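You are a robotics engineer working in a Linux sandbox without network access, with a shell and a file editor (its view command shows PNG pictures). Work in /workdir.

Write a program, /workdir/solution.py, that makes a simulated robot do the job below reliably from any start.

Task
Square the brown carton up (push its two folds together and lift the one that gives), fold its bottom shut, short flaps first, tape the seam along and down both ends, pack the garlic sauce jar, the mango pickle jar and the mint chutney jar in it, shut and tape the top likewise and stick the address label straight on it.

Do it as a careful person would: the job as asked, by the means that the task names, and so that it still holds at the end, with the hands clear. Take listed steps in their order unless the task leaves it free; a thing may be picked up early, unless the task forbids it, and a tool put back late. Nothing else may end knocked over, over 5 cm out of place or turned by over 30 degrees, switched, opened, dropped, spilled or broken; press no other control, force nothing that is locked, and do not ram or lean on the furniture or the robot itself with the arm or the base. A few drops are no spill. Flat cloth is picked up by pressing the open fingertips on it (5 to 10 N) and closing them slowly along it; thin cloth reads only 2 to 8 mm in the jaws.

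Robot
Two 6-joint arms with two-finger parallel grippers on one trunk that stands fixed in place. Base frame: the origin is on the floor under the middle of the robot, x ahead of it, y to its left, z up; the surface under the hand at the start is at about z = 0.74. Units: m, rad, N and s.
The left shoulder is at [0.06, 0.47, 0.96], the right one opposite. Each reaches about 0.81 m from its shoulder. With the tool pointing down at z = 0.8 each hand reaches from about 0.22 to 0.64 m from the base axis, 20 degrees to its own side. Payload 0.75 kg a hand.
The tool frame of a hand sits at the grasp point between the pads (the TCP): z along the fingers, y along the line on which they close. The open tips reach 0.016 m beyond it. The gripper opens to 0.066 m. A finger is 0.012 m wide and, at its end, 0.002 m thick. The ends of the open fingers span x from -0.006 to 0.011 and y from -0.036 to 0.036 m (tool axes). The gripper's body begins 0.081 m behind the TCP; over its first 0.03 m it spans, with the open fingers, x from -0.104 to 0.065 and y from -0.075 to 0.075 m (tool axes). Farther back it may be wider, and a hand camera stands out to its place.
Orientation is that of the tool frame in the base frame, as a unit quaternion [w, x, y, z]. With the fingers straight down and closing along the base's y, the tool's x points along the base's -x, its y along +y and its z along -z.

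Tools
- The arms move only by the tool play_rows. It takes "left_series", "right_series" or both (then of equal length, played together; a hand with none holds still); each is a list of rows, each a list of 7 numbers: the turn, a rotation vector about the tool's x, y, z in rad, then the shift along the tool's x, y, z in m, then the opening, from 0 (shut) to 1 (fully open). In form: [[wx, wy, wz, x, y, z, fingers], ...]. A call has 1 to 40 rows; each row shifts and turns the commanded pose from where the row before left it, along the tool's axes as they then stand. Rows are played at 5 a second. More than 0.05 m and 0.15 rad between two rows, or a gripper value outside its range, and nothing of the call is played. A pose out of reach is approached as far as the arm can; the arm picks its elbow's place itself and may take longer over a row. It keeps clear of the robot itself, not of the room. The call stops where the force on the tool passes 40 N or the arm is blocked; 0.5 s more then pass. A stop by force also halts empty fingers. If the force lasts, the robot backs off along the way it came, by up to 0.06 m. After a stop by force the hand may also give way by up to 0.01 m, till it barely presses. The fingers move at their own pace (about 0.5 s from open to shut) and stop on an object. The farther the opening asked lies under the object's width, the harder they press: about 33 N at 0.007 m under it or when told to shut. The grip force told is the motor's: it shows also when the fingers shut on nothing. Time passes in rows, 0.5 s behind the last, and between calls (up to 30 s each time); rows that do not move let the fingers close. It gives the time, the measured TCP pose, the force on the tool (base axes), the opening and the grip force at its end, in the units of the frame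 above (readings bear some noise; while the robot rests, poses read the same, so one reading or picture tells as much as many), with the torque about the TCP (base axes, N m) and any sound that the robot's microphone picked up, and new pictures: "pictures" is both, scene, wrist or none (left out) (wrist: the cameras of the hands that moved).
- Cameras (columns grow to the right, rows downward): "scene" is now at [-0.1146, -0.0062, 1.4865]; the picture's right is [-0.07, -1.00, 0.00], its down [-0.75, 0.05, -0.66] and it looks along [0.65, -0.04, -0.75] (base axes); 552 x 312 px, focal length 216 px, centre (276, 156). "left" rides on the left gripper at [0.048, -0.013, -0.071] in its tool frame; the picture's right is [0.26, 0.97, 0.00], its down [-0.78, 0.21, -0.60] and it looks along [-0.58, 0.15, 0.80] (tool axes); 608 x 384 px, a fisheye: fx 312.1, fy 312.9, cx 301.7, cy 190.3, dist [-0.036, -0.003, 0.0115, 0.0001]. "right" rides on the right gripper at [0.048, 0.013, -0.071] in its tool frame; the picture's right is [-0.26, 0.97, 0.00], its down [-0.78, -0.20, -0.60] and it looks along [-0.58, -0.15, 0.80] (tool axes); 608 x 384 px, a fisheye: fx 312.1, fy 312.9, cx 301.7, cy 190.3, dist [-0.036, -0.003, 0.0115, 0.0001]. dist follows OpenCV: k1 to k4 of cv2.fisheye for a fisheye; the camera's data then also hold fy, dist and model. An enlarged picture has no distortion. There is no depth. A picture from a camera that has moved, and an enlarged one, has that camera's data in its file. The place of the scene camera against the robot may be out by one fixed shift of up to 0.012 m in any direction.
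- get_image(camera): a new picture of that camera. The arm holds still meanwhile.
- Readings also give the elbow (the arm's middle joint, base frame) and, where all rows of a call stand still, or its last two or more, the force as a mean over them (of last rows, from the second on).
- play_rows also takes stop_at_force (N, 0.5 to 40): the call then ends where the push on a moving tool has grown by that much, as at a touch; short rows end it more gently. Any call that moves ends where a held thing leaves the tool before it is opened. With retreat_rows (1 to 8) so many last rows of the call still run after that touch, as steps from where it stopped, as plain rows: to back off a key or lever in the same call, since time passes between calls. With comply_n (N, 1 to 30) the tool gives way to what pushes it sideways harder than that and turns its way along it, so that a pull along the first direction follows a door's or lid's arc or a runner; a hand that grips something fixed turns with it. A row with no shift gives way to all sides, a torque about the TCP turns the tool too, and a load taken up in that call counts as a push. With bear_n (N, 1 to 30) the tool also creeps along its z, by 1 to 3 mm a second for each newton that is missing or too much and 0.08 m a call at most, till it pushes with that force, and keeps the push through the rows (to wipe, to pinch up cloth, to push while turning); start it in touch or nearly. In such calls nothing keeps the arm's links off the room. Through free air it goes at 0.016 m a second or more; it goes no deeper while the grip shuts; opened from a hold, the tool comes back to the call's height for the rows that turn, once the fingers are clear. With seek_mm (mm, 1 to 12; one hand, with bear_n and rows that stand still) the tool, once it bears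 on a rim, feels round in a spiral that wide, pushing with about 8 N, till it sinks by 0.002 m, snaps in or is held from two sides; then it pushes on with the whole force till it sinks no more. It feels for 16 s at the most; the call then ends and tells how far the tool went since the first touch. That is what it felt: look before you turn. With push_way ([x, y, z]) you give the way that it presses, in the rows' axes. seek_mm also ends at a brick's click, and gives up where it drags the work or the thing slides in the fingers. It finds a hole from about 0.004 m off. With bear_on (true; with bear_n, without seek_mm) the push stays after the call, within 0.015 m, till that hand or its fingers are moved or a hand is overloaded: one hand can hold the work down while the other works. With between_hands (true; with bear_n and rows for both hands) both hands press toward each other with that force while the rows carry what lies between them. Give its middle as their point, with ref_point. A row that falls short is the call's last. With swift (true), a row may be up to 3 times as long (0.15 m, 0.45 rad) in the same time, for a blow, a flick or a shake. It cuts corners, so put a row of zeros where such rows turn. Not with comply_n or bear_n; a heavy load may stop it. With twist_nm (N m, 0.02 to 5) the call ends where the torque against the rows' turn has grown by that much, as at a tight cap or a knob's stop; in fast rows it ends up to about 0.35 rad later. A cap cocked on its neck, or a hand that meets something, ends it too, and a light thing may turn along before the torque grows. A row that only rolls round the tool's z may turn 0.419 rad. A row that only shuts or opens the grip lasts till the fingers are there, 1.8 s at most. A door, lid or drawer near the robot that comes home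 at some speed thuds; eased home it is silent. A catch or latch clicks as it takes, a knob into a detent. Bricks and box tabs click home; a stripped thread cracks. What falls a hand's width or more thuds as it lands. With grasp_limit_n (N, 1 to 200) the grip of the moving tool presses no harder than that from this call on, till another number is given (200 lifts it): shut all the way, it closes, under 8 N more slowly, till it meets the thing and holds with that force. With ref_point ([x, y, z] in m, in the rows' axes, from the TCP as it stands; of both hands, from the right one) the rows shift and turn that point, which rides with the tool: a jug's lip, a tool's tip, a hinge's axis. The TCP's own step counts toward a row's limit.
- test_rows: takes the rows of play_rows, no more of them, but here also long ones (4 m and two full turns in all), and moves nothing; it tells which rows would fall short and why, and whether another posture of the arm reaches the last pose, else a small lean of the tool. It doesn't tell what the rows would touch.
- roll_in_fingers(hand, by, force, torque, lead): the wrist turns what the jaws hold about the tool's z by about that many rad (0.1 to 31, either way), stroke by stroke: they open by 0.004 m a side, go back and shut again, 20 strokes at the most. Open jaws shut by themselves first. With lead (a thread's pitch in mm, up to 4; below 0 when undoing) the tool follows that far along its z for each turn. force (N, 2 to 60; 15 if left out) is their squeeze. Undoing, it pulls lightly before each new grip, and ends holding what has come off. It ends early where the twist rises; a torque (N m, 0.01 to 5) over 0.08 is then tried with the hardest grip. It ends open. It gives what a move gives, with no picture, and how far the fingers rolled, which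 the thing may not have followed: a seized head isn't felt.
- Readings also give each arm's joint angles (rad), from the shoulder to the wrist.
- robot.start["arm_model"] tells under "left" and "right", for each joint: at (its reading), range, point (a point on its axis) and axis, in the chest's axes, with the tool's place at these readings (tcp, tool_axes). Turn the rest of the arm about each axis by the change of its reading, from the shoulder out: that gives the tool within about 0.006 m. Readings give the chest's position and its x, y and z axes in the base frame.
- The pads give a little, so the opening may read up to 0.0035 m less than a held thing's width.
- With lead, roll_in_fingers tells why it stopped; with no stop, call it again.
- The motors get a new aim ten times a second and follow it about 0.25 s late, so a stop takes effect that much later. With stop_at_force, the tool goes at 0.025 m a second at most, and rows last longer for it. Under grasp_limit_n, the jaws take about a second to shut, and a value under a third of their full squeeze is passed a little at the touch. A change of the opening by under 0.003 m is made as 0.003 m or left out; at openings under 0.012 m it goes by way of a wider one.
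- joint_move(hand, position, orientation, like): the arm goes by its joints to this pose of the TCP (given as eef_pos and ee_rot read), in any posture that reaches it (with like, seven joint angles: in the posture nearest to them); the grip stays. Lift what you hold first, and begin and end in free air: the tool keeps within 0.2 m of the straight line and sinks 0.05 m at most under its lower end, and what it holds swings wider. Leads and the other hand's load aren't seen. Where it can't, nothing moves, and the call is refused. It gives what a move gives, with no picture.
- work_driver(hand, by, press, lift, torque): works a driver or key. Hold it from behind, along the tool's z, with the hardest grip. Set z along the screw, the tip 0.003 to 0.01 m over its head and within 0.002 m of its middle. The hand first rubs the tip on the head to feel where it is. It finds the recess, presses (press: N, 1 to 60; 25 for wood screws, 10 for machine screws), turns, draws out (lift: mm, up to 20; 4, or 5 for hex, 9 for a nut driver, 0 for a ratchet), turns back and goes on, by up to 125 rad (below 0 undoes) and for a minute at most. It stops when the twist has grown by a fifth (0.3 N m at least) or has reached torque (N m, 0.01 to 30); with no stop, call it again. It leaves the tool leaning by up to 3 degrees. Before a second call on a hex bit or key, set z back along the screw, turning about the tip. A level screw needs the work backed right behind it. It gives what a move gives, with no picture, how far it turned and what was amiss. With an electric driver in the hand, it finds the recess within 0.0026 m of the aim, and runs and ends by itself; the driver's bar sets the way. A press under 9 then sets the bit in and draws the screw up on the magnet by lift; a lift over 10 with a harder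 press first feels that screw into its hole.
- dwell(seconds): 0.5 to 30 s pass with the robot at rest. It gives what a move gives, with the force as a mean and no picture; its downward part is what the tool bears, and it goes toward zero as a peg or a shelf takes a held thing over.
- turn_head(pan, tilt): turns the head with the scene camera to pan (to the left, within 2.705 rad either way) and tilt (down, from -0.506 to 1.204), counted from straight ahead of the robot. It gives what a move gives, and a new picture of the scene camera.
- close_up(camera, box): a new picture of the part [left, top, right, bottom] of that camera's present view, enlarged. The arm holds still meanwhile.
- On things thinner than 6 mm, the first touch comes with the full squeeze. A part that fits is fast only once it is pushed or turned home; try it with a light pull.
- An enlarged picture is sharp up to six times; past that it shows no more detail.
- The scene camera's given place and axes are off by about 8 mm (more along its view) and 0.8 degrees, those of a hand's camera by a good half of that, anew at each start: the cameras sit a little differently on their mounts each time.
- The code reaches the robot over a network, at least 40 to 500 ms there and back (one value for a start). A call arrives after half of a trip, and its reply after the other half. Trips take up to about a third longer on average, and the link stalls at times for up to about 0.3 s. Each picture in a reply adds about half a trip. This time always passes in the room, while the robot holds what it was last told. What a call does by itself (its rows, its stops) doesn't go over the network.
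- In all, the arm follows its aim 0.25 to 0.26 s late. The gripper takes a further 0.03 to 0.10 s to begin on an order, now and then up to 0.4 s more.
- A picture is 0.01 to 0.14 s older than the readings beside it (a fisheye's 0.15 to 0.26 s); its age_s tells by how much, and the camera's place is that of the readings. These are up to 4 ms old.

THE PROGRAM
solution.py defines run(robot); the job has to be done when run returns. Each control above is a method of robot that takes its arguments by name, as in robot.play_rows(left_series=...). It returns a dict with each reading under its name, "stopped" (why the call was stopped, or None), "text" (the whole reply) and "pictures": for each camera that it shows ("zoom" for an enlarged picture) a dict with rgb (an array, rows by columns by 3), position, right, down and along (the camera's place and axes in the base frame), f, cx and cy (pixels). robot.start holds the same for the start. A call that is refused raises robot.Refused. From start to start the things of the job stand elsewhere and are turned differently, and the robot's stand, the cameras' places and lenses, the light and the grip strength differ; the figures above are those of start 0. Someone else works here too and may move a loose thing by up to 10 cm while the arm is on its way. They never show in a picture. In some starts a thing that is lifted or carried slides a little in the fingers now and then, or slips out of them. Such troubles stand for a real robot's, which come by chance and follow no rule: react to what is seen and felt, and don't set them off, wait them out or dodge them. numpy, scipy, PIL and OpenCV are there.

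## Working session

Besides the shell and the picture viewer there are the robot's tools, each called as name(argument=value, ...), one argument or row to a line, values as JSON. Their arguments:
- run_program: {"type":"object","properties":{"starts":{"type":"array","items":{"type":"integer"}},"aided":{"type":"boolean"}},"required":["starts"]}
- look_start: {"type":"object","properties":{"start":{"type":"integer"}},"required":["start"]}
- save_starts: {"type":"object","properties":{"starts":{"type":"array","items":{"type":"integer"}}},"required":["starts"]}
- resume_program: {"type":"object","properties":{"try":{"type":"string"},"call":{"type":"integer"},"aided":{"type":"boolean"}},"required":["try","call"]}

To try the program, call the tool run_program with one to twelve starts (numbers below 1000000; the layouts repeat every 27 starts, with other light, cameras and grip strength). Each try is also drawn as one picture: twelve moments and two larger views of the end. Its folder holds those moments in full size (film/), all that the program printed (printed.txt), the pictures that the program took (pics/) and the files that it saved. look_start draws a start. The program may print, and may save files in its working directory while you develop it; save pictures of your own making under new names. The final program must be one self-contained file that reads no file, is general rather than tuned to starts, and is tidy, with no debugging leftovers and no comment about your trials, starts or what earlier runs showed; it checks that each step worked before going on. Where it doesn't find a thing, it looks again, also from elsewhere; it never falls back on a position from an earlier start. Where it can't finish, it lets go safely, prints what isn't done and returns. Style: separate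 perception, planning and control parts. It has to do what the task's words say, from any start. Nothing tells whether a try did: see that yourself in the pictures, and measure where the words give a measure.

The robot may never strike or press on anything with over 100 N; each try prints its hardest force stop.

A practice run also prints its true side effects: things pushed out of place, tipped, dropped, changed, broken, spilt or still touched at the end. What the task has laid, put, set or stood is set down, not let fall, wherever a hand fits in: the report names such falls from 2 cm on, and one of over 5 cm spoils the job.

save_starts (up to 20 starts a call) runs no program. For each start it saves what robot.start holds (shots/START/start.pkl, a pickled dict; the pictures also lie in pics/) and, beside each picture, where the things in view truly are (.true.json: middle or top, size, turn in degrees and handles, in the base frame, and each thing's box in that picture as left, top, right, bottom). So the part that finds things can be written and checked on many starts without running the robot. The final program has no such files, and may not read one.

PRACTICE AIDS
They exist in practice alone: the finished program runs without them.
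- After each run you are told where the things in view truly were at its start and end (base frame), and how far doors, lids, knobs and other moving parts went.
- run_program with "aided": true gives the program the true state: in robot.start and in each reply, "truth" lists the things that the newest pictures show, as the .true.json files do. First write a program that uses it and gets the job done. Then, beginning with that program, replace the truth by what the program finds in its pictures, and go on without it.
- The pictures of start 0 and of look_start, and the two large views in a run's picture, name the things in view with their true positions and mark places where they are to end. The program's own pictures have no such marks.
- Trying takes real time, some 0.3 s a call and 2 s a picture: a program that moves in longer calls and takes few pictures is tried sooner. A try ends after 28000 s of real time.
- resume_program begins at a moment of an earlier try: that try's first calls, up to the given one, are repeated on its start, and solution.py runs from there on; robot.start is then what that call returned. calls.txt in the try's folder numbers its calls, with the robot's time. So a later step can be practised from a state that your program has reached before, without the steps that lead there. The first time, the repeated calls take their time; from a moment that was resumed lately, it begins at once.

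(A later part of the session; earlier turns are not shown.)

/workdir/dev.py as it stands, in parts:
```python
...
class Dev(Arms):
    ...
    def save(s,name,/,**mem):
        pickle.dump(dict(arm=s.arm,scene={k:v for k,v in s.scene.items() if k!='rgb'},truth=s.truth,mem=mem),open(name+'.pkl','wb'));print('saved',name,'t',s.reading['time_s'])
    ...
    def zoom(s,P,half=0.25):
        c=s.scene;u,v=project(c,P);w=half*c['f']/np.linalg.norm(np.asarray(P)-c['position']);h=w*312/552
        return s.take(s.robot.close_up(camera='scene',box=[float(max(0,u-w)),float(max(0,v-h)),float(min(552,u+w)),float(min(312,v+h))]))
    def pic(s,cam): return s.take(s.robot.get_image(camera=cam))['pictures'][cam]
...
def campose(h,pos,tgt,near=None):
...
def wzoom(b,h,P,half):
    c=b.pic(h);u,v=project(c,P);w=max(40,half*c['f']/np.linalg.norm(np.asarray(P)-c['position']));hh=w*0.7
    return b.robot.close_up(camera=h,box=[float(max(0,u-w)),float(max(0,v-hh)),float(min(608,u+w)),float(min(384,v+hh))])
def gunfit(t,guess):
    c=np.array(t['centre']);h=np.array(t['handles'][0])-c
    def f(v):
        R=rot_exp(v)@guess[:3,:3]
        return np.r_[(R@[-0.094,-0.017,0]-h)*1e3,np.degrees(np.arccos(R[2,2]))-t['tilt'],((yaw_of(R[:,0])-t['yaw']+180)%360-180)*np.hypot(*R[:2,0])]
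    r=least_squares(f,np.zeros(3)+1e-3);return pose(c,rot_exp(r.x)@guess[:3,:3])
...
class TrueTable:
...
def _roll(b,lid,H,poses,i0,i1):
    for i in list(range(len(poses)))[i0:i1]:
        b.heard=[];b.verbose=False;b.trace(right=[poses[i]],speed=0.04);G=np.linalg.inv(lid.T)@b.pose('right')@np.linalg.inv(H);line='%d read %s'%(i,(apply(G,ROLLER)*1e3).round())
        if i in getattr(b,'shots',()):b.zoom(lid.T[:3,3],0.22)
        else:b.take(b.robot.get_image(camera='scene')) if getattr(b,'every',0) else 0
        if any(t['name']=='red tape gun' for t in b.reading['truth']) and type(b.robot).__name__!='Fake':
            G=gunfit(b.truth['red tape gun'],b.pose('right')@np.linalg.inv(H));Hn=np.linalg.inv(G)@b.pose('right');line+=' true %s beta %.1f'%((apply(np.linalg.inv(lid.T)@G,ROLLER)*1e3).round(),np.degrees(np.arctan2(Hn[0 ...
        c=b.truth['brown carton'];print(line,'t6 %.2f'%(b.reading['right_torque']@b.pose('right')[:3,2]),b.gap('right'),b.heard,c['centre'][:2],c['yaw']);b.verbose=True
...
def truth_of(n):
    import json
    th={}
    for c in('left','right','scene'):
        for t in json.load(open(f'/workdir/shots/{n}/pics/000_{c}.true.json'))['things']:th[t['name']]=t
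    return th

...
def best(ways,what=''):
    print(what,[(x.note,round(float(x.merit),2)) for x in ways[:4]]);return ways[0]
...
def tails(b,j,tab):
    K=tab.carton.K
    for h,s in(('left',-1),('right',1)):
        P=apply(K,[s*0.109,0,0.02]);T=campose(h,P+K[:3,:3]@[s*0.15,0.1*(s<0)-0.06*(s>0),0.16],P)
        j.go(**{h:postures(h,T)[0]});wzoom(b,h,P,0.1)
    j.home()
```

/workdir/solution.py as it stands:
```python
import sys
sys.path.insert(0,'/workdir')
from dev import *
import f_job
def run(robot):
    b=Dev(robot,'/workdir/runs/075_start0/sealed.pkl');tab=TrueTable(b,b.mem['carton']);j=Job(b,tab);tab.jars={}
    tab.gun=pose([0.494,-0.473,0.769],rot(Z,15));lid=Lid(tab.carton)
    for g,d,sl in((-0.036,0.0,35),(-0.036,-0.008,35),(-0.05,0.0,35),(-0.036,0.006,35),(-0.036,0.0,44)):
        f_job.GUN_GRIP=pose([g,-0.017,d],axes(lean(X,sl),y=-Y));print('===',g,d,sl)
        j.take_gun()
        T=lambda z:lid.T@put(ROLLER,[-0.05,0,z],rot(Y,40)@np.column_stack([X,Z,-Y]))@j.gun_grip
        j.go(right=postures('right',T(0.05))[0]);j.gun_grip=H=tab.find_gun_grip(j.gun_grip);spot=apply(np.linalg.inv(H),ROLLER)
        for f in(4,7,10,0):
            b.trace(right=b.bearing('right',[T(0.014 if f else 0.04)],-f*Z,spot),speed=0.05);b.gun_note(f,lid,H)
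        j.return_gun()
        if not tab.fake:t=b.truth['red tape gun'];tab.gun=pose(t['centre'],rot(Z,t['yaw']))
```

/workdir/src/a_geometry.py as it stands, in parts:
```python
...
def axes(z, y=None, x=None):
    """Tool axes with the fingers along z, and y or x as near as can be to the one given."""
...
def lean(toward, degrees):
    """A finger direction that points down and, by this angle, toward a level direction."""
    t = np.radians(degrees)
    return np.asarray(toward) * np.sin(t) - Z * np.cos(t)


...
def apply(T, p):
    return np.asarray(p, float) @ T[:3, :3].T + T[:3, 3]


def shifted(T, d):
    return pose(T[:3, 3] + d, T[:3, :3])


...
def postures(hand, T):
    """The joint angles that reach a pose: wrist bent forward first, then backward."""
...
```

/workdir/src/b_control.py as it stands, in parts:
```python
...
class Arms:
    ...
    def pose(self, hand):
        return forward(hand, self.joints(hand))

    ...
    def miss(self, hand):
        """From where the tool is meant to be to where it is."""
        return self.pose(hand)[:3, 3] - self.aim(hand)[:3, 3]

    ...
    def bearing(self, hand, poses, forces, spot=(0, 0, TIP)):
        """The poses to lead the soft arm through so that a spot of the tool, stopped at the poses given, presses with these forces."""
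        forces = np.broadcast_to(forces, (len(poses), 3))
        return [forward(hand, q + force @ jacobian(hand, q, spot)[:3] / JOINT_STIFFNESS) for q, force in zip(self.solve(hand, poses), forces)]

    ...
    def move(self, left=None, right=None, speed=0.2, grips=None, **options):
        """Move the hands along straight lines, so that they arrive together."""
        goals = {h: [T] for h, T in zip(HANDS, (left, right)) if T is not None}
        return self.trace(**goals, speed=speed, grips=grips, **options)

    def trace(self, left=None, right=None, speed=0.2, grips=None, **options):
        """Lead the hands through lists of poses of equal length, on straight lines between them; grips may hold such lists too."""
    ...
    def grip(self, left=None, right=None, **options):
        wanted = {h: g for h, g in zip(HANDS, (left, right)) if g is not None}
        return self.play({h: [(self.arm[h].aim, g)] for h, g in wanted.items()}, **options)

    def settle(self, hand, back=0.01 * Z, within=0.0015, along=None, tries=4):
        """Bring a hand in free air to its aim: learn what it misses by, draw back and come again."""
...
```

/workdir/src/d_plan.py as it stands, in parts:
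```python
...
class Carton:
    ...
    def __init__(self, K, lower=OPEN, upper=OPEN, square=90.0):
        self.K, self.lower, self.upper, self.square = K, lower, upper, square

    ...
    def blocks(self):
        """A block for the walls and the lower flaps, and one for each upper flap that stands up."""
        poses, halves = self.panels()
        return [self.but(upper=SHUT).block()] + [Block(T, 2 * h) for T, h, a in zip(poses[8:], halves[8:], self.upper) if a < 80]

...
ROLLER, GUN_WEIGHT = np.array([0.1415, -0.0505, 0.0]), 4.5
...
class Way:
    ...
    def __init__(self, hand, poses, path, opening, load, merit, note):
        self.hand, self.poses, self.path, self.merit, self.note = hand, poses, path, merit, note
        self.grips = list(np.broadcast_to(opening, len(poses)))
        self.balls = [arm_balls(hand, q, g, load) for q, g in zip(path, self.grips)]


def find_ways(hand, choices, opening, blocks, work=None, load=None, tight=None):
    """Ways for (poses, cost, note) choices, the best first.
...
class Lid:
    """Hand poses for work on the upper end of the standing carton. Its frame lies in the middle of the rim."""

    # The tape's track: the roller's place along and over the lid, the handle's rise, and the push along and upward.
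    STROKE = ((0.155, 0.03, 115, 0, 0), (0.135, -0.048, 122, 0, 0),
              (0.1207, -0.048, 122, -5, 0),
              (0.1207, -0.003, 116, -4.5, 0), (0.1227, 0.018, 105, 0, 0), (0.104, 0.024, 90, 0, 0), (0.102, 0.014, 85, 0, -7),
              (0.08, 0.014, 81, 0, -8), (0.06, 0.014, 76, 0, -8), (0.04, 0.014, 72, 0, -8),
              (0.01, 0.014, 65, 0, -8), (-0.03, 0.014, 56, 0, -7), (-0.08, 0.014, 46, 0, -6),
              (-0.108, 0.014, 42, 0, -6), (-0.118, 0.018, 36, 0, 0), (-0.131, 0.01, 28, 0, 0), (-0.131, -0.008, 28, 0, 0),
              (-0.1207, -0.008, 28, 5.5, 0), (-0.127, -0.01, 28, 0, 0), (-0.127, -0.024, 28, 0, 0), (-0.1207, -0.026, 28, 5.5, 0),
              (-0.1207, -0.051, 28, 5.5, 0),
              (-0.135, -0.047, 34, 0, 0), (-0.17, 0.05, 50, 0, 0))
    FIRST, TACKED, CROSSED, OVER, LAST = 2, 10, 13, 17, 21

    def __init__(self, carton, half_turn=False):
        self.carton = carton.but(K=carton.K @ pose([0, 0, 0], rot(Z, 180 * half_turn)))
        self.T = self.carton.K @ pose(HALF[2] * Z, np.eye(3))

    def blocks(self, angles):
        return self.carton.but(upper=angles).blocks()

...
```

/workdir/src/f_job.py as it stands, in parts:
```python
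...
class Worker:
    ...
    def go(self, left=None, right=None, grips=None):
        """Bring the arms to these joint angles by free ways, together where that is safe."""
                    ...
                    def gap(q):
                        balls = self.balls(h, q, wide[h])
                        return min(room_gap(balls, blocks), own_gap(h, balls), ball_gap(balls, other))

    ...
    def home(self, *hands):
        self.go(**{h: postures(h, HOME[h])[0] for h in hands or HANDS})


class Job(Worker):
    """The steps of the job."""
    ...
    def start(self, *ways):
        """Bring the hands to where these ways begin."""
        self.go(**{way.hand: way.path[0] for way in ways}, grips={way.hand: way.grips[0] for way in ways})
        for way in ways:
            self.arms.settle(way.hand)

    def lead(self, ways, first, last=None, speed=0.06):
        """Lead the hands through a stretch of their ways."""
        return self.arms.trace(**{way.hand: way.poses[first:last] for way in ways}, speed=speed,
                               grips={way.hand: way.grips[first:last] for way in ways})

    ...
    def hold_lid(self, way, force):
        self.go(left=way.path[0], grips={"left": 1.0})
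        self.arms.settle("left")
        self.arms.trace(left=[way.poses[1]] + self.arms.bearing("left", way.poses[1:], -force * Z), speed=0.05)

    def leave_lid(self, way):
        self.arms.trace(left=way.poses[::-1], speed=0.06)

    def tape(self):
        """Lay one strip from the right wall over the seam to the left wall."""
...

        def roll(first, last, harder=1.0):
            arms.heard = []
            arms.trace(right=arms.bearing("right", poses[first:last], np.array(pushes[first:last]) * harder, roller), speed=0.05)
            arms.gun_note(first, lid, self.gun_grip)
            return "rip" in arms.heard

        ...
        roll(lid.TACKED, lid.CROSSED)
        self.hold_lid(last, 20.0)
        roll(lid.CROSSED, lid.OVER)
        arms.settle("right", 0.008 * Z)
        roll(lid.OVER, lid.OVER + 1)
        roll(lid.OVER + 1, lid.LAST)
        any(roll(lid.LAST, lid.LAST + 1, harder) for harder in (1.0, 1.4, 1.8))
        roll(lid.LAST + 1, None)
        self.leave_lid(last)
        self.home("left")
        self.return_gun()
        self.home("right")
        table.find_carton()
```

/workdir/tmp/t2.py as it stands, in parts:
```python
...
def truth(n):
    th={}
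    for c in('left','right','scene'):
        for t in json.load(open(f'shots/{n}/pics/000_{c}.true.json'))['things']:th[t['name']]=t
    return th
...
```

```bash
cd /workdir
cat runs/075_start0/solution.py; cat fake.py; cat last.sh mont.py
```

```text
import sys
sys.path.insert(0,'/workdir')
from dev import *
def run(robot):
    b=Dev(robot,'/workdir/runs/073_start0/shifted.pkl');tab=TrueTable(b,b.mem['carton']);j=Job(b,tab);tab.jars={}
    tab.gun=pose([0.486,-0.479,0.767],rot(Z,13))
    note=b.gun_note
    def gn(i,lid,H):
        note(i,lid,H);b.pic('right')
        if not tab.fake:pickle.dump((b.pose('right'),b.truth['red tape gun'],b.gap('right')),open('g%d.pkl'%i,'wb'))
    b.gun_note=gn
    j.tape()
    tails(b,j,tab)
    b.save('sealed',carton=tab.carton)
    t=b.truth['address label'];print(t);P=np.array(t['centre']);d=heading(t['yaw']+90)
    T=campose('left',P-0.16*d+[0,0.08,0.06],P);j.go(left=postures('left',T)[0]);wzoom(b,'left',P,0.08)
    T=campose('left',P-0.05*d+[0,0.0,0.2],P);j.go(left=postures('left',T)[0]);wzoom(b,'left',P,0.09)
"""Kinematic dry run of solution.py: python3 fake.py START [state.pkl]"""
import sys,pickle,json,runpy,os
sys.path.insert(0,'/workdir')
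from dev import *
class Fake:
    class Refused(Exception):pass
    def __init__(s,n,state=None):
        s.start=pickle.load(open(f'/workdir/shots/{n}/start.pkl','rb'));s.pics=s.start['pictures'];s.t=0;s.calls=0
        th={}
        for c in('left','right','scene'):
            for t in json.load(open(f'/workdir/shots/{n}/pics/000_{c}.true.json'))['things']:th[t['name']]=t
        s.truth=list(th.values());s.start['truth']=s.truth
        s.q={h:np.array(s.start[h+'_joint angles'])[[0,1,3,4,5,6]] for h in HANDS};s.g={h:1 for h in HANDS}
        s.T={h:forward(h,s.q[h]) for h in HANDS};s.way={h:np.zeros(6) for h in HANDS};s.m=dict(s.q)
        if state:
            d=pickle.load(open(state,'rb'));s.truth=list(d['truth'].values());s.start['truth']=s.truth
            for h in HANDS:
                a=d['arm'][h];s.T[h]=a.command;s.q[h]=inverse(h,a.command,a.aim);s.g[h]=a.opening;s.m[h]=a.aim-getattr(a,'zero',0)
            s.start={**s.start,**s.reply()}
    def reply(s,**k):
        r=dict(time_s=round(s.t,1),stopped=None,text='',pictures={},truth=s.truth);s.calls+=1
        for h in HANDS:
            T=forward(h,s.m[h]);x,y,z,w=Rotation.from_matrix(T[:3,:3]).as_quat()
            r.update({h+'_eef_pos':list(T[:3,3]),h+'_ee_rot':[w,x,y,z],h+'_wrist_force':[0,0,0],h+'_torque':[0,0,0],h+'_finger_gap':s.g[h]*JAW,h+'_grasp_force':0,h+'_joint angles':list(np.insert(s.m[h],2,0))})
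        r.update(k);return r
    def play_rows(s,left_series=None,right_series=None,**k):
        for h,rows in zip(HANDS,(left_series,right_series)):
            for r in rows or []:
                assert len(rows)<=40 and np.linalg.norm(r[:3])<=0.15 and np.linalg.norm(r[3:6])<=0.05 and 0<=r[6]<=1,r
                s.T[h]=s.T[h]@pose(r[3:6],rot_exp(r[:3]));q=inverse(h,s.T[h],s.q[h])
                assert within_limits(q,0),(h,q)
                if np.abs(q-s.q[h]).max()>0.6:print('JUMP',h,s.q[h],q)
                s.q[h]=q;s.g[h]=r[6];sag,band=joint_lag(h,q);s.m[h]=np.clip(s.m[h],q+sag-band,q+sag+band)
        s.t+=0.2*len(left_series or right_series)+0.7
        return s.reply()
    def joint_move(s,hand,position,orientation,like=None):
        w,x,y,z=orientation;s.T[hand]=pose(position,Rotation.from_quat([x,y,z,w]).as_matrix());s.q[hand]=inverse(hand,s.T[hand],np.array(like)[[0,1,3,4,5,6]]);s.t+=0.9;return s.reply()
    def dwell(s,seconds):s.t+=seconds;return s.reply()
    def get_image(s,camera):
        c=dict(s.pics[camera])
        if camera!='scene':
            T0=forward(camera,np.array(pickle.load(open('/workdir/shots/0/start.pkl','rb'))[camera+'_joint angles'])[[0,1,3,4,5,6]]);c=dict(pickle.load(open('/workdir/shots/0/start.pkl','rb'))['pictures'][camera]);D=forward(camera,s.m[camera])@np.linalg.inv(T0)
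            c['position']=apply(D,c['position'])
            for k in('right','down','along'):c[k]=D[:3,:3]@c[k]
        return dict(pictures={camera:c},text='')
    def close_up(s,camera,box):
        assert box[0]<box[2] and box[1]<box[3],box
        return dict(pictures={'zoom':s.get_image(camera)['pictures'][camera]},text='')
    def turn_head(s,pan,tilt):return s.reply(pictures={'scene':s.pics['scene']})
if __name__=='__main__':
    f=Fake(int(sys.argv[1]),sys.argv[2] if len(sys.argv)>2 else None);os.chdir('/workdir/tmp')
    runpy.run_path('/workdir/solution.py')['run'](f);print('dry run ok: t=%.0f calls=%d'%(f.t,f.calls))
#!/bin/bash
# last.sh cols scale [pattern] : montage of the newest run's pictures
d=$(ls -d /workdir/runs/* | sort | tail -1)
rm -f /workdir/tmp/m.png; python3 /workdir/mont.py $1 $2 $(ls $d/pics/*.png | grep -v /000_ | grep -E "${3:-.}")
import sys,glob
from PIL import Image,ImageDraw
# usage: mont.py cols scale files...
cols=int(sys.argv[1]);sc=float(sys.argv[2]);fs=sys.argv[3:]
ims=[Image.open(f).convert('RGB') for f in fs]
w=int(max(i.width for i in ims)*sc);h=int(max(i.height for i in ims)*sc)
W=Image.new('RGB',(w*cols,h*((len(ims)+cols-1)//cols)))
for k,(f,i) in enumerate(zip(fs,ims)):
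    i=i.resize((int(i.width*sc),int(i.height*sc)),Image.LANCZOS)
    ImageDraw.Draw(i).text((3,3),f.split('/')[-1][:-4],fill=(255,255,0))
    W.paste(i,((k%cols)*w,(k//cols)*h))
W.save('/workdir/tmp/m.png')
```

```bash
cd /workdir && python3 - <<'E'
import re
s=open('src/d_plan.py').read()
a=s.index("    # The tape's track:");b=s.index("    def __init__(self, carton, half_turn=False):")
s=s[:a]+'''    # The tape's track: the roller's place along and over the lid, the handle's rise, and the push along and upward.
    STROKE = ([(0.155, 0.03, 115, 0, 0), (0.135, -0.048, 122, 0, 0)]
              + [(0.1207, z, 122 - 50 * (z + 0.048), -5, 0) for z in (-0.048, -0.028, -0.008)]
              + [(0.13, 0.005, 112, 0, 0), (0.122, 0.03, 100, 0, 0), (0.099, 0.028, 85, 0, 0)]
              + [(x, 0.014, 64 + 210 * x, 0, -7.5 - 10 * x) for x in np.linspace(0.099, -0.099, 11)]
              + [(-0.108, 0.014, 42, 0, -5), (-0.118, 0.018, 36, 0, 0), (-0.132, 0.01, 28, 0, 0), (-0.132, -0.006, 28, 0, 0),
                 (-0.1207, -0.006, 28, 5, 0), (-0.128, -0.008, 28, 0, 0), (-0.128, -0.024, 28, 0, 0),
                 (-0.1207, -0.026, 28, 5, 0), (-0.1207, -0.046, 28, 5, 0), (-0.135, -0.044, 34, 0, 0), (-0.17, 0.05, 50, 0, 0)])
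    FIRST, TACKED, CROSSED, OVER = 2, 12, 19, 23

'''+s[b:]
open('src/d_plan.py','w').write(s)
s=open('src/f_job.py').read()
a=s.index("        def roll(first, last, harder=1.0):");b=s.index("        self.leave_lid(last)")
s=s[:a]+'''        def roll(first, last):
            harder = 1.0
            for i in range(len(poses))[first:last]:
                if not pushes[i].any():
                    harder = 1.0
                for more in (0.0, 0.3, 0.3) if pushes[i].any() and i != lid.CROSSED else (0.0,):
                    arms.heard, harder = [], harder + more
                    arms.trace(right=arms.bearing("right", poses[i:i + 1], pushes[i] * harder, roller), speed=0.04)
                    arms.gun_note("%d %.1f" % (i, harder), lid, self.gun_grip)
                    if "rip" in arms.heard:
                        break

        roll(1, lid.FIRST)
        arms.settle("right", 0.01 * outward)
        roll(lid.FIRST, lid.TACKED)
        self.leave_lid(first)
        self.home("left")
        roll(lid.TACKED, lid.CROSSED)
        self.hold_lid(last, 20.0)
        roll(lid.CROSSED, lid.OVER)
        arms.settle("right", 0.008 * Z)
        roll(lid.OVER, None)
'''+s[b:]
open('src/f_job.py','w').write(s)
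s=open('dev.py').read()
s=s.replace("line='%d read %s'%(i,(apply(G,ROLLER)*1e3).round())\n    if any(t['name']=='red tape gun' for t in b.reading['truth']) and type(b.robot).__name__!='Fake':\n        G=gunfit(b.truth['red tape gun'],b.pose('right')@np.linalg.inv(H));Hn=np.linalg.inv(G)@b.pose('right');line+=' true %s beta %.1f'%((apply(np.linalg.inv(lid.T)@G,ROLLER)*1e3).round(),np.degrees(np.arctan2(Hn[0,2],-Hn[2,2])))\n    c=b.truth['brown carton'];print(line,'t6 %.2f'%(b.reading['right_torque']@b.pose('right')[:3,2]),b.gap('right'),b.heard,c['centre'][:2],c['yaw'])\nDev.gun_note",
"line='%s read %s'%(i,(apply(G,ROLLER)*1e3).round())\n    if any(t['name']=='red tape gun' for t in b.reading['truth']) and type(b.robot).__name__!='Fake':\n        G=gunfit(b.truth['red tape gun'],b.pose('right')@np.linalg.inv(H));Hn=np.linalg.inv(G)@b.pose('right');line+=' true %s'%((apply(np.linalg.inv(lid.T)@G,ROLLER)*1e3).round())\n    print(line,'t6 %.2f'%(b.reading['right_torque']@b.pose('right')[:3,2]),b.gap('right'),*b.heard)\nDev.gun_note")
open('dev.py','w').write(s)
E
cat > solution.py <<'E'
import sys
sys.path.insert(0,'/workdir')
from dev import *
def run(robot):
    b=Dev(robot,'/workdir/runs/073_start0/shifted.pkl');tab=TrueTable(b,b.mem['carton']);j=Job(b,tab);tab.jars={}
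    tab.gun=pose([0.486,-0.479,0.767],rot(Z,13))
    j.tape()
    tails(b,j,tab)
    b.save('sealed',carton=tab.carton)
E
python3 fake.py 0 runs/073_start0/shifted.pkl | tail -5
```

```text
27 2.2 read [-98.  -5. -33.] t6 0.00 0.0
28 1.0 read [-134.    1.  -42.] t6 0.00 0.0
29 1.0 read [-170.    2.   52.] t6 0.00 0.0
saved sealed t 171.8
dry run ok: t=172 calls=91
```

resume_program(
  try="073_start0",
  call=381,
  aided=true,
)

```text
start 0: the program ran to its end; ended at 870 s after 69 calls; force stops 0; side effects: none; picture: runs/077_start0/film.png
truly, at the start (base frame, m): brown carton middle [0.442, -0.068, 0.742], turned -69.0 degrees; garlic sauce jar middle [0.42, 0.348, 0.782], turned -90.0 degrees; brown carton inside top [0.401, -0.085, 0.813], turned -69.0 degrees; mango pickle jar middle [0.42, 0.268, 0.782], turned -90.0 degrees; mint chutney jar middle [0.42, 0.188, 0.782], turned -90.0 degrees; address label middle [0.56, 0.224, 0.815], turned -101.0 degrees; brown carton left bottom flap middle [0.353, -0.066, 0.748], turned to 0.0 degrees (shut 90.0, open 0.0); brown carton front bottom flap middle [0.362, -0.1, 0.742], turned to 0.0 degrees (shut 90.0, open 0.0); brown carton left wall middle [0.429, -0.036, 0.748], turned to 2.0 degrees (shut 90.0, open 0.0); brown carton left top flap middle [0.506, -0.006, 0.748], turned to 0.0 degrees (shut 90.0, open 0.0); brown carton front top flap middle [0.523, -0.037, 0.742], turned to 0.0 degrees (shut 90.0, open 0.0); brown carton back bottom flap middle [0.413, -0.23, 0.751], turned to 0.0 degrees (shut 90.0, open 0.0); brown carton back wall middle [0.493, -0.199, 0.751], turned to 178.0 degrees (shut 90.0, open 0.0); preserves board middle [0.42, 0.268, 0.744], turned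 -90.0 degrees; brown carton back top flap middle [0.574, -0.167, 0.751], turned to 0.0 degrees (shut 90.0, open 0.0); label feeder middle [0.592, 0.217, 0.777], turned -101.0 degrees
truly, at the end (base frame, m): brown carton middle [0.437, -0.084, 0.792], turned -43.0 degrees; address label middle [0.56, 0.224, 0.815], turned -101.0 degrees; striped tea towel middle [0.016, 0.63, 0.987], its own corners [[0.157, 0.637, 0.862], [-0.118, 0.643, 0.861], [-0.118, 0.621, 0.87], [0.156, 0.625, 0.869]], 6% lying open; brown carton back top flap middle [0.368, -0.166, 0.843], turned to 90.0 degrees (shut 90.0, open 0.0); brown carton back wall middle [0.343, -0.193, 0.792], turned to 92.3 degrees (shut 90.0, open 0.0); brown carton right top flap middle [0.442, -0.188, 0.839], turned to 90.0 degrees (shut 90.0, open 0.0); preserves board middle [0.42, 0.268, 0.744], turned -90.0 degrees; red tape gun middle [0.494, -0.482, 0.769], turned 17.0 degrees; brown carton right wall middle [0.469, -0.211, 0.792], turned to 87.7 degrees (shut 90.0, open 0.0); brown carton left top flap middle [0.339, -0.089, 0.839], turned to 90.0 degrees (shut 90.0, open 0.0); brown carton front top flap middle [0.413, -0.11, 0.843], turned to 90.3 degrees (shut 90.0, open 0.0); brown carton right bottom flap middle [0.442, -0.188, 0.745], turned to 89.7 degrees (shut 90.0, open 0.0)
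truly, parts that move: brown carton left bottom flap turns from 90 (shut) to 0 (open) degrees: 0 at the start, 0 to 89.7 on the way, 89.7 at the end; brown carton front bottom flap turns from 90 (shut) to 0 (open) degrees: 0 at the start, 0 to 90 on the way, 90 at the end; brown carton left wall turns from 90 (shut) to 0 (open) degrees: 2 at the start, 2 to 87.7 on the way, 87.7 at the end; brown carton left top flap turns from 90 (shut) to 0 (open) degrees: 0 at the start, 0 to 90 on the way, 90 at the end; brown carton front top flap turns from 90 (shut) to 0 (open) degrees: 0 at the start, 0 to 90.3 on the way, 90.3 at the end; brown carton back bottom flap turns from 90 (shut) to 0 (open) degrees: 0 at the start, 0 to 0 on the way, 0 at the end; brown carton back wall turns from 90 (shut) to 0 (open) degrees: 178 at the start, 92.3 to 178 on the way, 92.3 at the end; brown carton back top flap turns from 90 (shut) to 0 (open) degrees: 0 at the start, 0 to 90.3 on the way, 90 at the end
 -0.0094] [ 0.5952 -0.0134 -0.8035] [-0.0017 -0.9999  0.0154] beta 36.5
tape [(None, 0.77), ((-0.06, 0, 0, 40, -1), 0.8), ((0.0, 0.05, -50, 60, 1), 0.61)]
H [-0.0437 -0.0194 -0.0115] [ 0.6019 -0.0082 -0.7985] [ 0.0033 -0.9999  0.0127] beta 37.0
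1 1.0 read [134.   0. -48.] true [134.   0. -48.] t6 -0.14 0.0219
2 1.0 read [118.  -1. -48.] true [119.  -2. -50.] t6 -0.63 0.0219 rip
3 1.0 read [118.  -1. -29.] true [118.  -3. -31.] t6 -0.64 0.0219 rip
4 1.0 read [118.  -1. -11.] true [119.  -2. -13.] t6 -0.66 0.0219 rip
5 1.0 read [130.   3.   2.] true [133.   3.  -1.] t6 0.06 0.0219
6 1.0 read [121.   1.  26.] true [123.  -0.  25.] t6 0.10 0.0219
7 1.0 read [100.   2.  24.] true [99.  3. 23.] t6 0.14 0.0219
8 1.0 read [101.   4.  14.] true [102.   0.  14.] t6 0.05 0.0219 rip
9 1.0 read [83.  0. 16.] true [83. -3. 15.] t6 0.03 0.0219 rip
10 1.0 read [61.  2. 15.] true [62. -2. 15.] t6 -0.01 0.0219 rip
11 1.0 read [42.  0. 16.] true [43. -3. 15.] t6 -0.03 0.0219 rip
12 1.0 read [24. -0. 17.] true [25. -6. 14.] t6 -0.30 0.0219 rip
13 1.0 read [ 4.  1. 16.] true [ 4. -5. 14.] t6 -0.29 0.0219 rip
14 1.0 read [-17.   1.  16.] true [-16.  -5.  15.] t6 -0.39 0.0219 rip
15 1.0 read [-36.   3.  17.] true [-35.  -4.  15.] t6 -0.45 0.0219 rip
16 1.0 read [-55.   2.  16.] true [-54.  -4.  15.] t6 -0.56 0.0219 rip
17 1.0 read [-77.   3.  16.] true [-77.  -2.  14.] t6 -0.42 0.0219 rip
18 1.0 read [-97.   1.  16.] true [-97.  -4.  14.] t6 -0.48 0.0219 rip
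19 1.0 read [-106.    1.   17.] true [-107.   -4.   14.] t6 -0.31 0.0219
20 1.0 read [-117.   -1.   16.] true [-117.   -7.   14.] t6 0.34 0.0219
21 1.0 read [-131.   -1.   10.] true [-130.   -7.    9.] t6 0.27 0.0219
22 1.0 read [-132.   -0.   -6.] true [-131.   -6.   -7.] t6 0.25 0.0219
23 1.0 read [-123.   -0.   -5.] true [-124.   -6.   -9.] t6 0.69 0.0219 rip
24 1.0 read [-129.    1.   -9.] true [-130.   -4.  -15.] t6 0.15 0.0219
25 1.0 read [-129.    0.  -25.] true [-130.   -6.  -32.] t6 0.25 0.0219
26 1.0 read [-122.   -1.  -27.] true [-124.   -8.  -34.] t6 0.69 0.0219 rip
27 1.0 read [-121.    0.  -40.] true [-125.   -6.  -47.] t6 0.56 0.0219 rip
28 1.0 read [-134.    2.  -45.] true [-136.   -3.  -51.] t6 0.20 0.0219
29 1.0 read [-172.    1.   46.] true [-177.   -6.   41.] t6 0.17 0.0219 snap
H [-0.0448 -0.0149 -0.0142] [ 0.5864  0.0192 -0.8098] [ 0.0146 -0.9998 -0.0131] beta 35.9
carton moved by [-2.  2. -0.] yaw -0.2 turn 0.2
    sq=87.7 bt=90 ft=90.3 lt=90 rt=90 C[0.437, -0.084, 0.792] y-43 t90
saved sealed t 870.3
```

```bash
cd /workdir && ls runs/077_start0/pics | tail -12; python3 mont.py 3 0.7 $(ls runs/077_start0/pics/*zoom*.png | tail -3); tail -1 runs/077_start0/calls.txt
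```

```text
500_zoom.json
500_zoom.png
509_zoom.json
509_zoom.png
511_left.json
511_left.png
512_zoom.json
512_zoom.png
514_right.json
514_right.png
515_zoom.json
515_zoom.png
450 870.3 s play_rows
```

View /workdir/tmp/m.png

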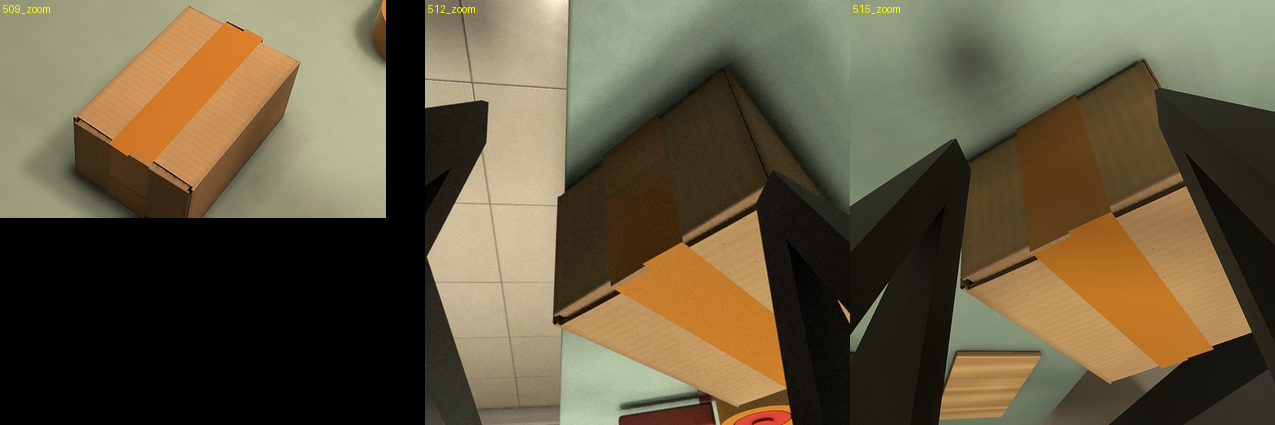

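```bash
cd /workdir
ls runs/075_start0/pics/*zoom*.png | tail -2; ls pics start0 tmp | head -120 | tr '\n' ' '; python3 mont.py 2 1.1 $(ls runs/075_start0/pics/*zoom*.png | tail -2); python3 - <<'E'
import json
from dev import *
for n in (0,1,2,3):
    th=truth_of(n)
    for k in ('address label','label feeder'):print(n,th[k])
E
```

```text
runs/075_start0/pics/514_zoom.png
runs/075_start0/pics/517_zoom.png
pics:  start0: pics  tmp: an.py cal.pkl cal.py cal2.py calfit.pkl cross.pkl dbg1.py dbg2.py dbg3.py dbg4.py down.pkl edges.pkl edges.py exp_pop.py exp_vlift.py far.pkl flipped.pkl folded.pkl fr.py fr2.py g1.py g2.py g3.py gp.py h.py half.pkl hand.py held.pkl hooked.pkl kp.py laid.pkl lay.py log.pkl long.pkl longs.pkl m.png m1.png m2.png more.pkl moved.pkl near.pkl pack1.py pack2.py packed.pkl reach.py reach10.py reach11.py reach2.py reach3.py reach4.py reach5.py reach6.py reach7.py reach8.py reach9.py rolled.pkl sealed.pkl shifted.pkl shorts.pkl slid.pkl squared.pkl stood.pkl t1.py t2.py t3.py t4.py taped.pkl top.pkl upright.pkl 0 {'name': 'address label', 'centre': [0.56, 0.224, 0.815], 'size': [0.062, 0.1, 0.0], 'yaw': -101.0, 'tilt': 0, 'foot_top_z': [0.814, 0.816], 'box': [200, 136, 221, 154]}
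0 {'name': 'label feeder', 'centre': [0.592, 0.217, 0.777], 'size': [0.12, 0.118, 0.075], 'yaw': -101.0, 'tilt': 0, 'foot_top_z': [0.74, 0.815], 'box': [197, 130, 232, 160]}
1 {'name': 'address label', 'centre': [0.591, 0.178, 0.815], 'size': [0.062, 0.1, 0.0], 'yaw': -105.0, 'tilt': 0, 'foot_top_z': [0.814, 0.816], 'box': [294, 163, 317, 181]}
1 {'name': 'label feeder', 'centre': [0.623, 0.169, 0.777], 'size': [0.12, 0.118, 0.075], 'yaw': -105.0, 'tilt': 0, 'foot_top_z': [0.74, 0.815], 'box': [292, 156, 327, 191]}
2 {'name': 'address label', 'centre': [0.618, 0.12, 0.815], 'size': [0.062, 0.1, 0.0], 'yaw': -68.0, 'tilt': 0, 'foot_top_z': [0.814, 0.816], 'box': [316, 89, 330, 104]}
2 {'name': 'label feeder', 'centre': [0.649, 0.132, 0.777], 'size': [0.12, 0.118, 0.075], 'yaw': -68.0, 'tilt': 0, 'foot_top_z': [0.74, 0.815], 'box': [308, 84, 335, 110]}
3 {'name': 'address label', 'centre': [0.492, 0.272, 0.815], 'size': [0.062, 0.1, 0.0], 'yaw': -69.0, 'tilt': 0, 'foot_top_z': [0.814, 0.816], 'box': [184, 91, 206, 114]}
3 {'name': 'label feeder', 'centre': [0.523, 0.284, 0.777], 'size': [0.12, 0.118, 0.075], 'yaw': -69.0, 'tilt': 0, 'foot_top_z': [0.74, 0.815], 'box': [174, 83, 215, 122]}
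```

View /workdir/tmp/m.png

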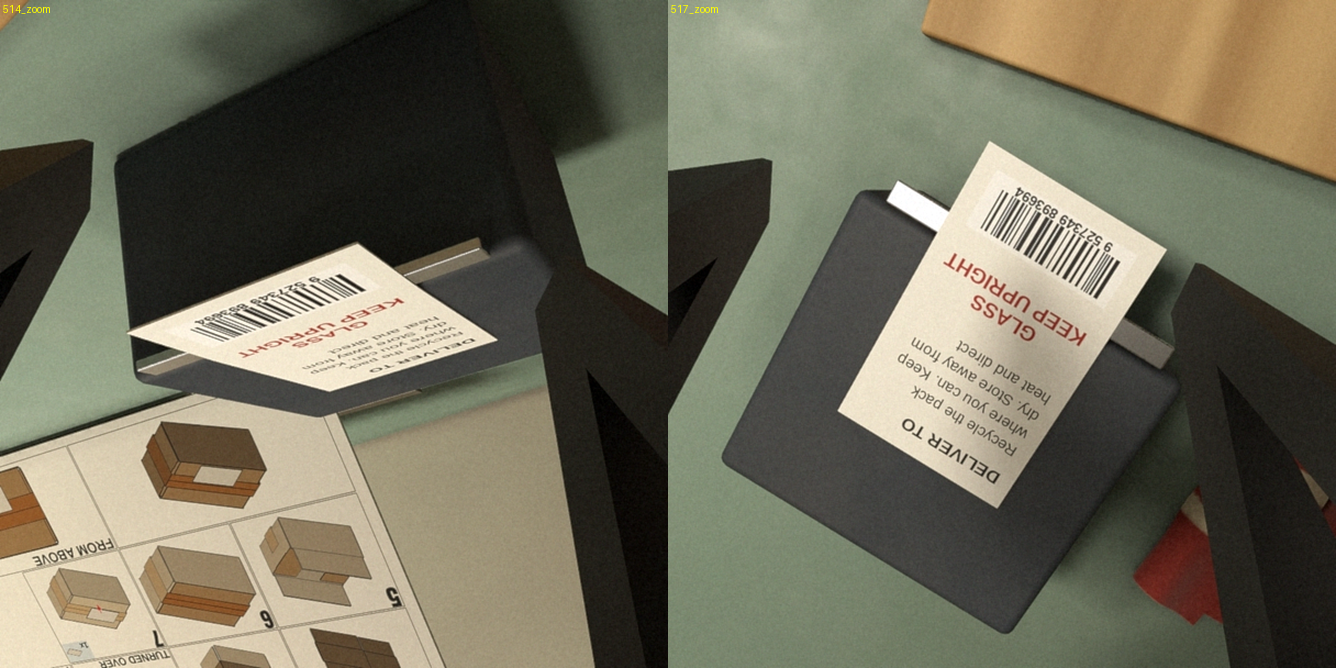

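```bash
cd /workdir && cat >> src/d_plan.py <<'E'


# The label's frame lies in its middle: x from its free end to the feeder, z out of its printed side.
LABEL = np.array([0.1, 0.062])
LABEL_PINCH = np.array([0.016 - LABEL[0] / 2, 0, 0])


def on_label(label, pitch, flip, offset=(0, 0, 0)):
    """The tool's pose with the fingertips above and under the label's free end, pointing along it and down by this pitch."""
    return label @ put([0, 0, TIP], LABEL_PINCH + offset, axes(lean(X, 90 - pitch), y=flip * Z))


def plan_peel(label, blocks):
    """The left hand's ways to the label's free end, and up and back with it."""
    choices = []
    for pitch, flip in itertools.product((20, 26, 32), (1, -1)):
        steps = [(pitch, -0.06, 0.04), (pitch, -0.03, 0.002), (pitch, 0, 0), (pitch + 5, 0.003, 0.02), (pitch + 10, 0.006, 0.05), (pitch + 10, 0.0, 0.11)]
        choices.append(([on_label(label, p, flip, (x, 0, z)) for p, x, z in steps], 0.02 * pitch, (pitch, flip)))
    return find_ways("left", choices, 0.45, blocks)
E
cat > solution.py <<'E'
import sys
sys.path.insert(0,'/workdir')
from dev import *
def run(robot):
    b=Dev(robot,'/workdir/runs/077_start0/sealed.pkl');tab=TrueTable(b,b.mem['carton']);j=Job(b,tab);tab.jars={}
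    L=pose([0.56,0.224,0.815],rot(Z,-11))
    ways=plan_peel(L,tab.blocks(but='feeder'));way=best(ways)
    def rep(t,z=True):
        P=apply(b.pose('left'),[0,0,0.05])
        if z:b.zoom(P,0.13)
        print(t,b.gap('left'),b.heard,(b.miss('left')*1e3).round(),b.truth['address label']);b.heard=[]
    j.start(way);j.lead([way],1,2);b.settle('left');j.lead([way],2,3,0.04);rep('at');b.pic('left')
    b.grip(left=0.0);rep('shut');b.pic('left')
    for i in (3,4,5):
        b.move(left=way.poses[i],speed=0.03);rep(i);b.pic('left')
    b.save('peeled',carton=tab.carton,note=way.note)
E
python3 fake.py 0 runs/077_start0/sealed.pkl | cut -c1-150
```

```text
 [((20, 1), 0.55), ((20, 1), 0.55), ((20, -1), 0.55), ((20, -1), 0.55)]
at 0.0297 [] [-0.  0. -0.] {'name': 'address label', 'centre': [0.56, 0.224, 0.815], 'size': [0.062, 0.1, 0.0], 'yaw': -101.0, 'tilt': 0, 'foot_top_z'
shut 0.0 [] [-0.  0. -0.] {'name': 'address label', 'centre': [0.56, 0.224, 0.815], 'size': [0.062, 0.1, 0.0], 'yaw': -101.0, 'tilt': 0, 'foot_top_z':
3 0.0 [] [-0.  0. -0.] {'name': 'address label', 'centre': [0.56, 0.224, 0.815], 'size': [0.062, 0.1, 0.0], 'yaw': -101.0, 'tilt': 0, 'foot_top_z': [0
4 0.0 [] [0. 0. 0.] {'name': 'address label', 'centre': [0.56, 0.224, 0.815], 'size': [0.062, 0.1, 0.0], 'yaw': -101.0, 'tilt': 0, 'foot_top_z': [0.81
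5 0.0 [] [0. 0. 0.] {'name': 'address label', 'centre': [0.56, 0.224, 0.815], 'size': [0.062, 0.1, 0.0], 'yaw': -101.0, 'tilt': 0, 'foot_top_z': [0.81
saved peeled t 15.5
dry run ok: t=16 calls=8
```

resume_program(
  try="077_start0",
  call=450,
  aided=true,
)

```text
start 0: the program ran to its end; ended at 892 s after 20 calls; force stops 0; side effects: parcel label is still touched; picture: runs/078_start0/film.png
truly, at the start (base frame, m): brown carton middle [0.442, -0.068, 0.742], turned -69.0 degrees; garlic sauce jar middle [0.42, 0.348, 0.782], turned -90.0 degrees; brown carton inside top [0.401, -0.085, 0.813], turned -69.0 degrees; mango pickle jar middle [0.42, 0.268, 0.782], turned -90.0 degrees; mint chutney jar middle [0.42, 0.188, 0.782], turned -90.0 degrees; address label middle [0.56, 0.224, 0.815], turned -101.0 degrees; brown carton left bottom flap middle [0.353, -0.066, 0.748], turned to 0.0 degrees (shut 90.0, open 0.0); brown carton front bottom flap middle [0.362, -0.1, 0.742], turned to 0.0 degrees (shut 90.0, open 0.0); brown carton left wall middle [0.429, -0.036, 0.748], turned to 2.0 degrees (shut 90.0, open 0.0); brown carton left top flap middle [0.506, -0.006, 0.748], turned to 0.0 degrees (shut 90.0, open 0.0); brown carton front top flap middle [0.523, -0.037, 0.742], turned to 0.0 degrees (shut 90.0, open 0.0); brown carton back bottom flap middle [0.413, -0.23, 0.751], turned to 0.0 degrees (shut 90.0, open 0.0); brown carton back wall middle [0.493, -0.199, 0.751], turned to 178.0 degrees (shut 90.0, open 0.0); preserves board middle [0.42, 0.268, 0.744], turned -90.0 degrees; brown carton back top flap middle [0.574, -0.167, 0.751], turned to 0.0 degrees (shut 90.0, open 0.0); label feeder middle [0.592, 0.217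, 0.777], turned -101.0 degrees
truly, at the end (base frame, m): brown carton middle [0.437, -0.084, 0.792], turned -43.0 degrees; address label middle [0.552, 0.226, 0.9], turned -101.0 degrees; label feeder middle [0.592, 0.217, 0.777], turned -101.0 degrees; preserves board middle [0.42, 0.268, 0.744], turned -90.0 degrees; red napkin middle [0.628, 0.426, 0.755], its own corners [[0.659, 0.46, 0.741], [0.709, 0.41, 0.741], [0.672, 0.348, 0.741], [0.536, 0.502, 0.741]], 32% lying open; brown carton front top flap middle [0.413, -0.11, 0.843], turned to 90.3 degrees (shut 90.0, open 0.0); brown carton back top flap middle [0.368, -0.166, 0.843], turned to 90.0 degrees (shut 90.0, open 0.0); brown carton left top flap middle [0.339, -0.089, 0.839], turned to 90.0 degrees (shut 90.0, open 0.0); brown carton back wall middle [0.343, -0.193, 0.792], turned to 92.3 degrees (shut 90.0, open 0.0); brown carton left wall middle [0.312, -0.065, 0.792], turned to 87.7 degrees (shut 90.0, open 0.0); brown carton right top flap middle [0.442, -0.188, 0.839], turned to 90.0 degrees (shut 90.0, open 0.0); red tape gun middle [0.494, -0.482, 0.769], turned 17.0 degrees; brown carton right wall middle [0.469, -0.211, 0.792], turned to 87.7 degrees (shut 90.0, open 0.0)
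truly, parts that move: brown carton left bottom flap turns from 90 (shut) to 0 (open) degrees: 0 at the start, 0 to 0 on the way, 0 at the end; brown carton front bottom flap turns from 90 (shut) to 0 (open) degrees: 0 at the start, 0 to 0 on the way, 0 at the end; brown carton left wall turns from 90 (shut) to 0 (open) degrees: 2 at the start, 2 to 87.7 on the way, 87.7 at the end; brown carton left top flap turns from 90 (shut) to 0 (open) degrees: 0 at the start, 0 to 90 on the way, 90 at the end; brown carton front top flap turns from 90 (shut) to 0 (open) degrees: 0 at the start, 0 to 90.3 on the way, 90.3 at the end; brown carton back bottom flap turns from 90 (shut) to 0 (open) degrees: 0 at the start, 0 to 0 on the way, 0 at the end; brown carton back wall turns from 90 (shut) to 0 (open) degrees: 178 at the start, 92.3 to 178 on the way, 92.3 at the end; brown carton back top flap turns from 90 (shut) to 0 (open) degrees: 0 at the start, 0 to 90.3 on the way, 90 at the end
 [((20, 1), 0.55), ((20, 1), 0.55), ((20, -1), 0.55), ((20, -1), 0.55)]
at 0.03 [] [-1. -0. -0.] {'name': 'address label', 'centre': [0.56, 0.224, 0.815], 'size': [0.062, 0.1, 0.0], 'yaw': -101.0, 'tilt': 0, 'foot_top_z': [0.814, 0.816]}
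shut 0.0 [] [ 1. -1.  5.] {'name': 'address label', 'centre': [0.561, 0.223, 0.82], 'size': [0.062, 0.1, 0.0], 'yaw': -101.0, 'tilt': 0, 'foot_top_z': [0.815, 0.826]}
3 0.0 [] [-0. -0. -1.] {'name': 'address label', 'centre': [0.563, 0.224, 0.828], 'size': [0.062, 0.1, 0.0], 'yaw': -101.0, 'tilt': 14, 'foot_top_z': [0.815, 0.841]}
4 0.0 [] [-1.  1. -2.] {'name': 'address label', 'centre': [0.56, 0.225, 0.843], 'size': [0.062, 0.1, 0.0], 'yaw': -101.0, 'tilt': 35, 'foot_top_z': [0.815, 0.87]}
5 0.0 [] [-0.  1. -2.] {'name': 'address label', 'centre': [0.552, 0.226, 0.9], 'size': [0.062, 0.1, 0.0], 'yaw': -101.0, 'tilt': 40, 'foot_top_z': [0.87, 0.931]}
saved peeled t 891.8
```

```bash
cd /workdir && ./last.sh 4 0.55; tail -1 runs/078_start0/calls.txt
```

```text
470 892.2 s get_image
```

View /workdir/tmp/m.png

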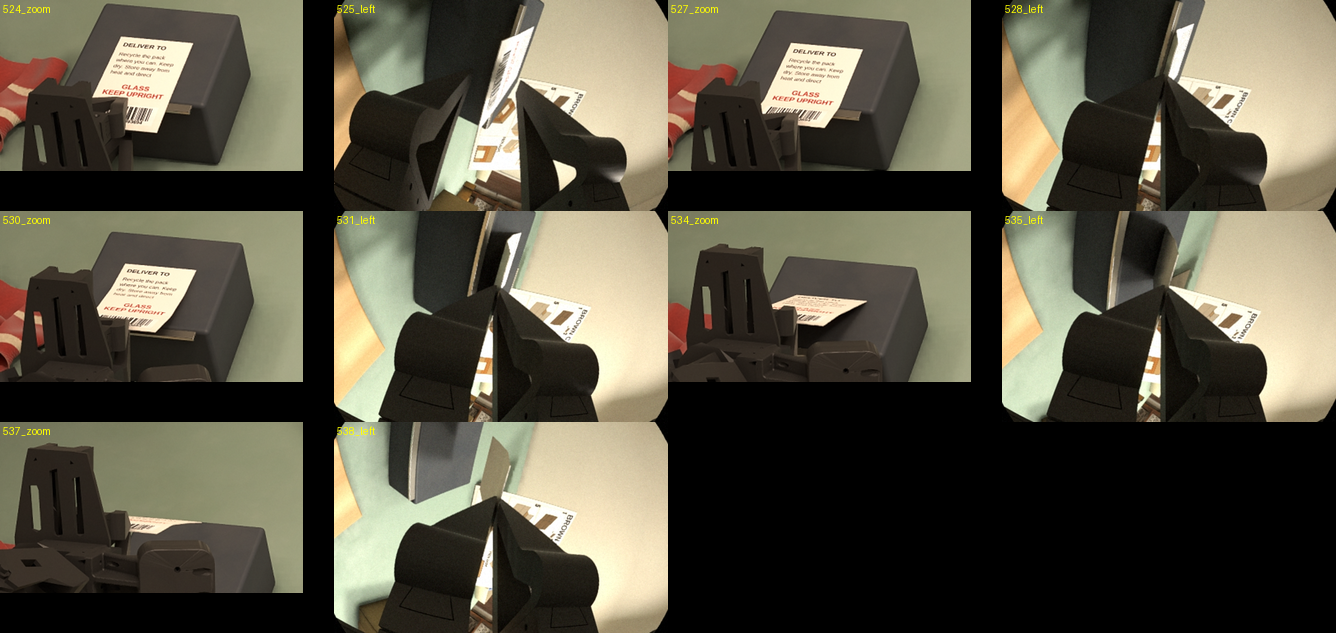

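```bash
cd /workdir && cat > solution.py <<'E'
import sys
sys.path.insert(0,'/workdir')
from dev import *
def run(robot):
    b=Dev(robot,'/workdir/runs/078_start0/peeled.pkl');tab=TrueTable(b,b.mem['carton']);j=Job(b,tab);tab.jars={}
    b.zoom(np.array([0.802,-0.165,0.873]),0.24)
    j.load['left']=np.array([[0,y,z,0.035] for y in(0,) for z in(0.03,0.07)])
    lid=Lid(tab.carton);flip=b.mem['note'][1]
    def rep(t,z=True):
        if z:b.zoom(lid.T[:3,3],0.15)
        l=b.truth['address label'];print(t,b.gap('left'),b.heard,(b.miss('left')*1e3).round(),(apply(np.linalg.inv(lid.T),l['centre'])*1e3).round(),l['yaw']+90,l['tilt'],l['foot_top_z']);b.heard=[]
    L=lid.T@pose([0,0.033,CARD/2],np.eye(3))
    P=[on_label(L,p,flip,(x,0,z)) for p,x,z in((22,0.006,0.09),(22,0.006,0.06),(22,0.006,0.04),(22,0.004,0.025),(22,0.002,0.012),(22,0,0.004))]
    way=best(find_ways('left',[(P,0,None)],0.0,tab.blocks(),[lid.blocks(SHUT)]*6))
    j.go(left=way.path[0]);b.move(left=P[1]);b.settle('left');rep('over')
    T=campose('right',apply(L,[0.03,-0.2,0.1]),L[:3,3]);j.go(right=postures('right',T)[0])
    for i in(2,3,4,5):
        b.move(left=P[i],speed=0.03);rep(i);wzoom(b,'right',L[:3,3],0.09)
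    b.save('laid',carton=tab.carton,flip=flip)
E
python3 fake.py 0 runs/078_start0/peeled.pkl | cut -c1-150
```

```text
 [(None, 0.91), (None, 0.91)]
over 0.0 [] [-0. -0. -0.] [-129.  377.   59.] -11.0 40 [0.87, 0.931]
2 0.0 [] [-0. -0. -0.] [-129.  377.   59.] -11.0 40 [0.87, 0.931]
3 0.0 [] [-0.  0. -0.] [-129.  377.   59.] -11.0 40 [0.87, 0.931]
4 0.0 [] [-0.  0. -0.] [-129.  377.   59.] -11.0 40 [0.87, 0.931]
5 0.0 [] [-0.  0. -0.] [-129.  377.   59.] -11.0 40 [0.87, 0.931]
saved laid t 11.9
dry run ok: t=12 calls=8
```

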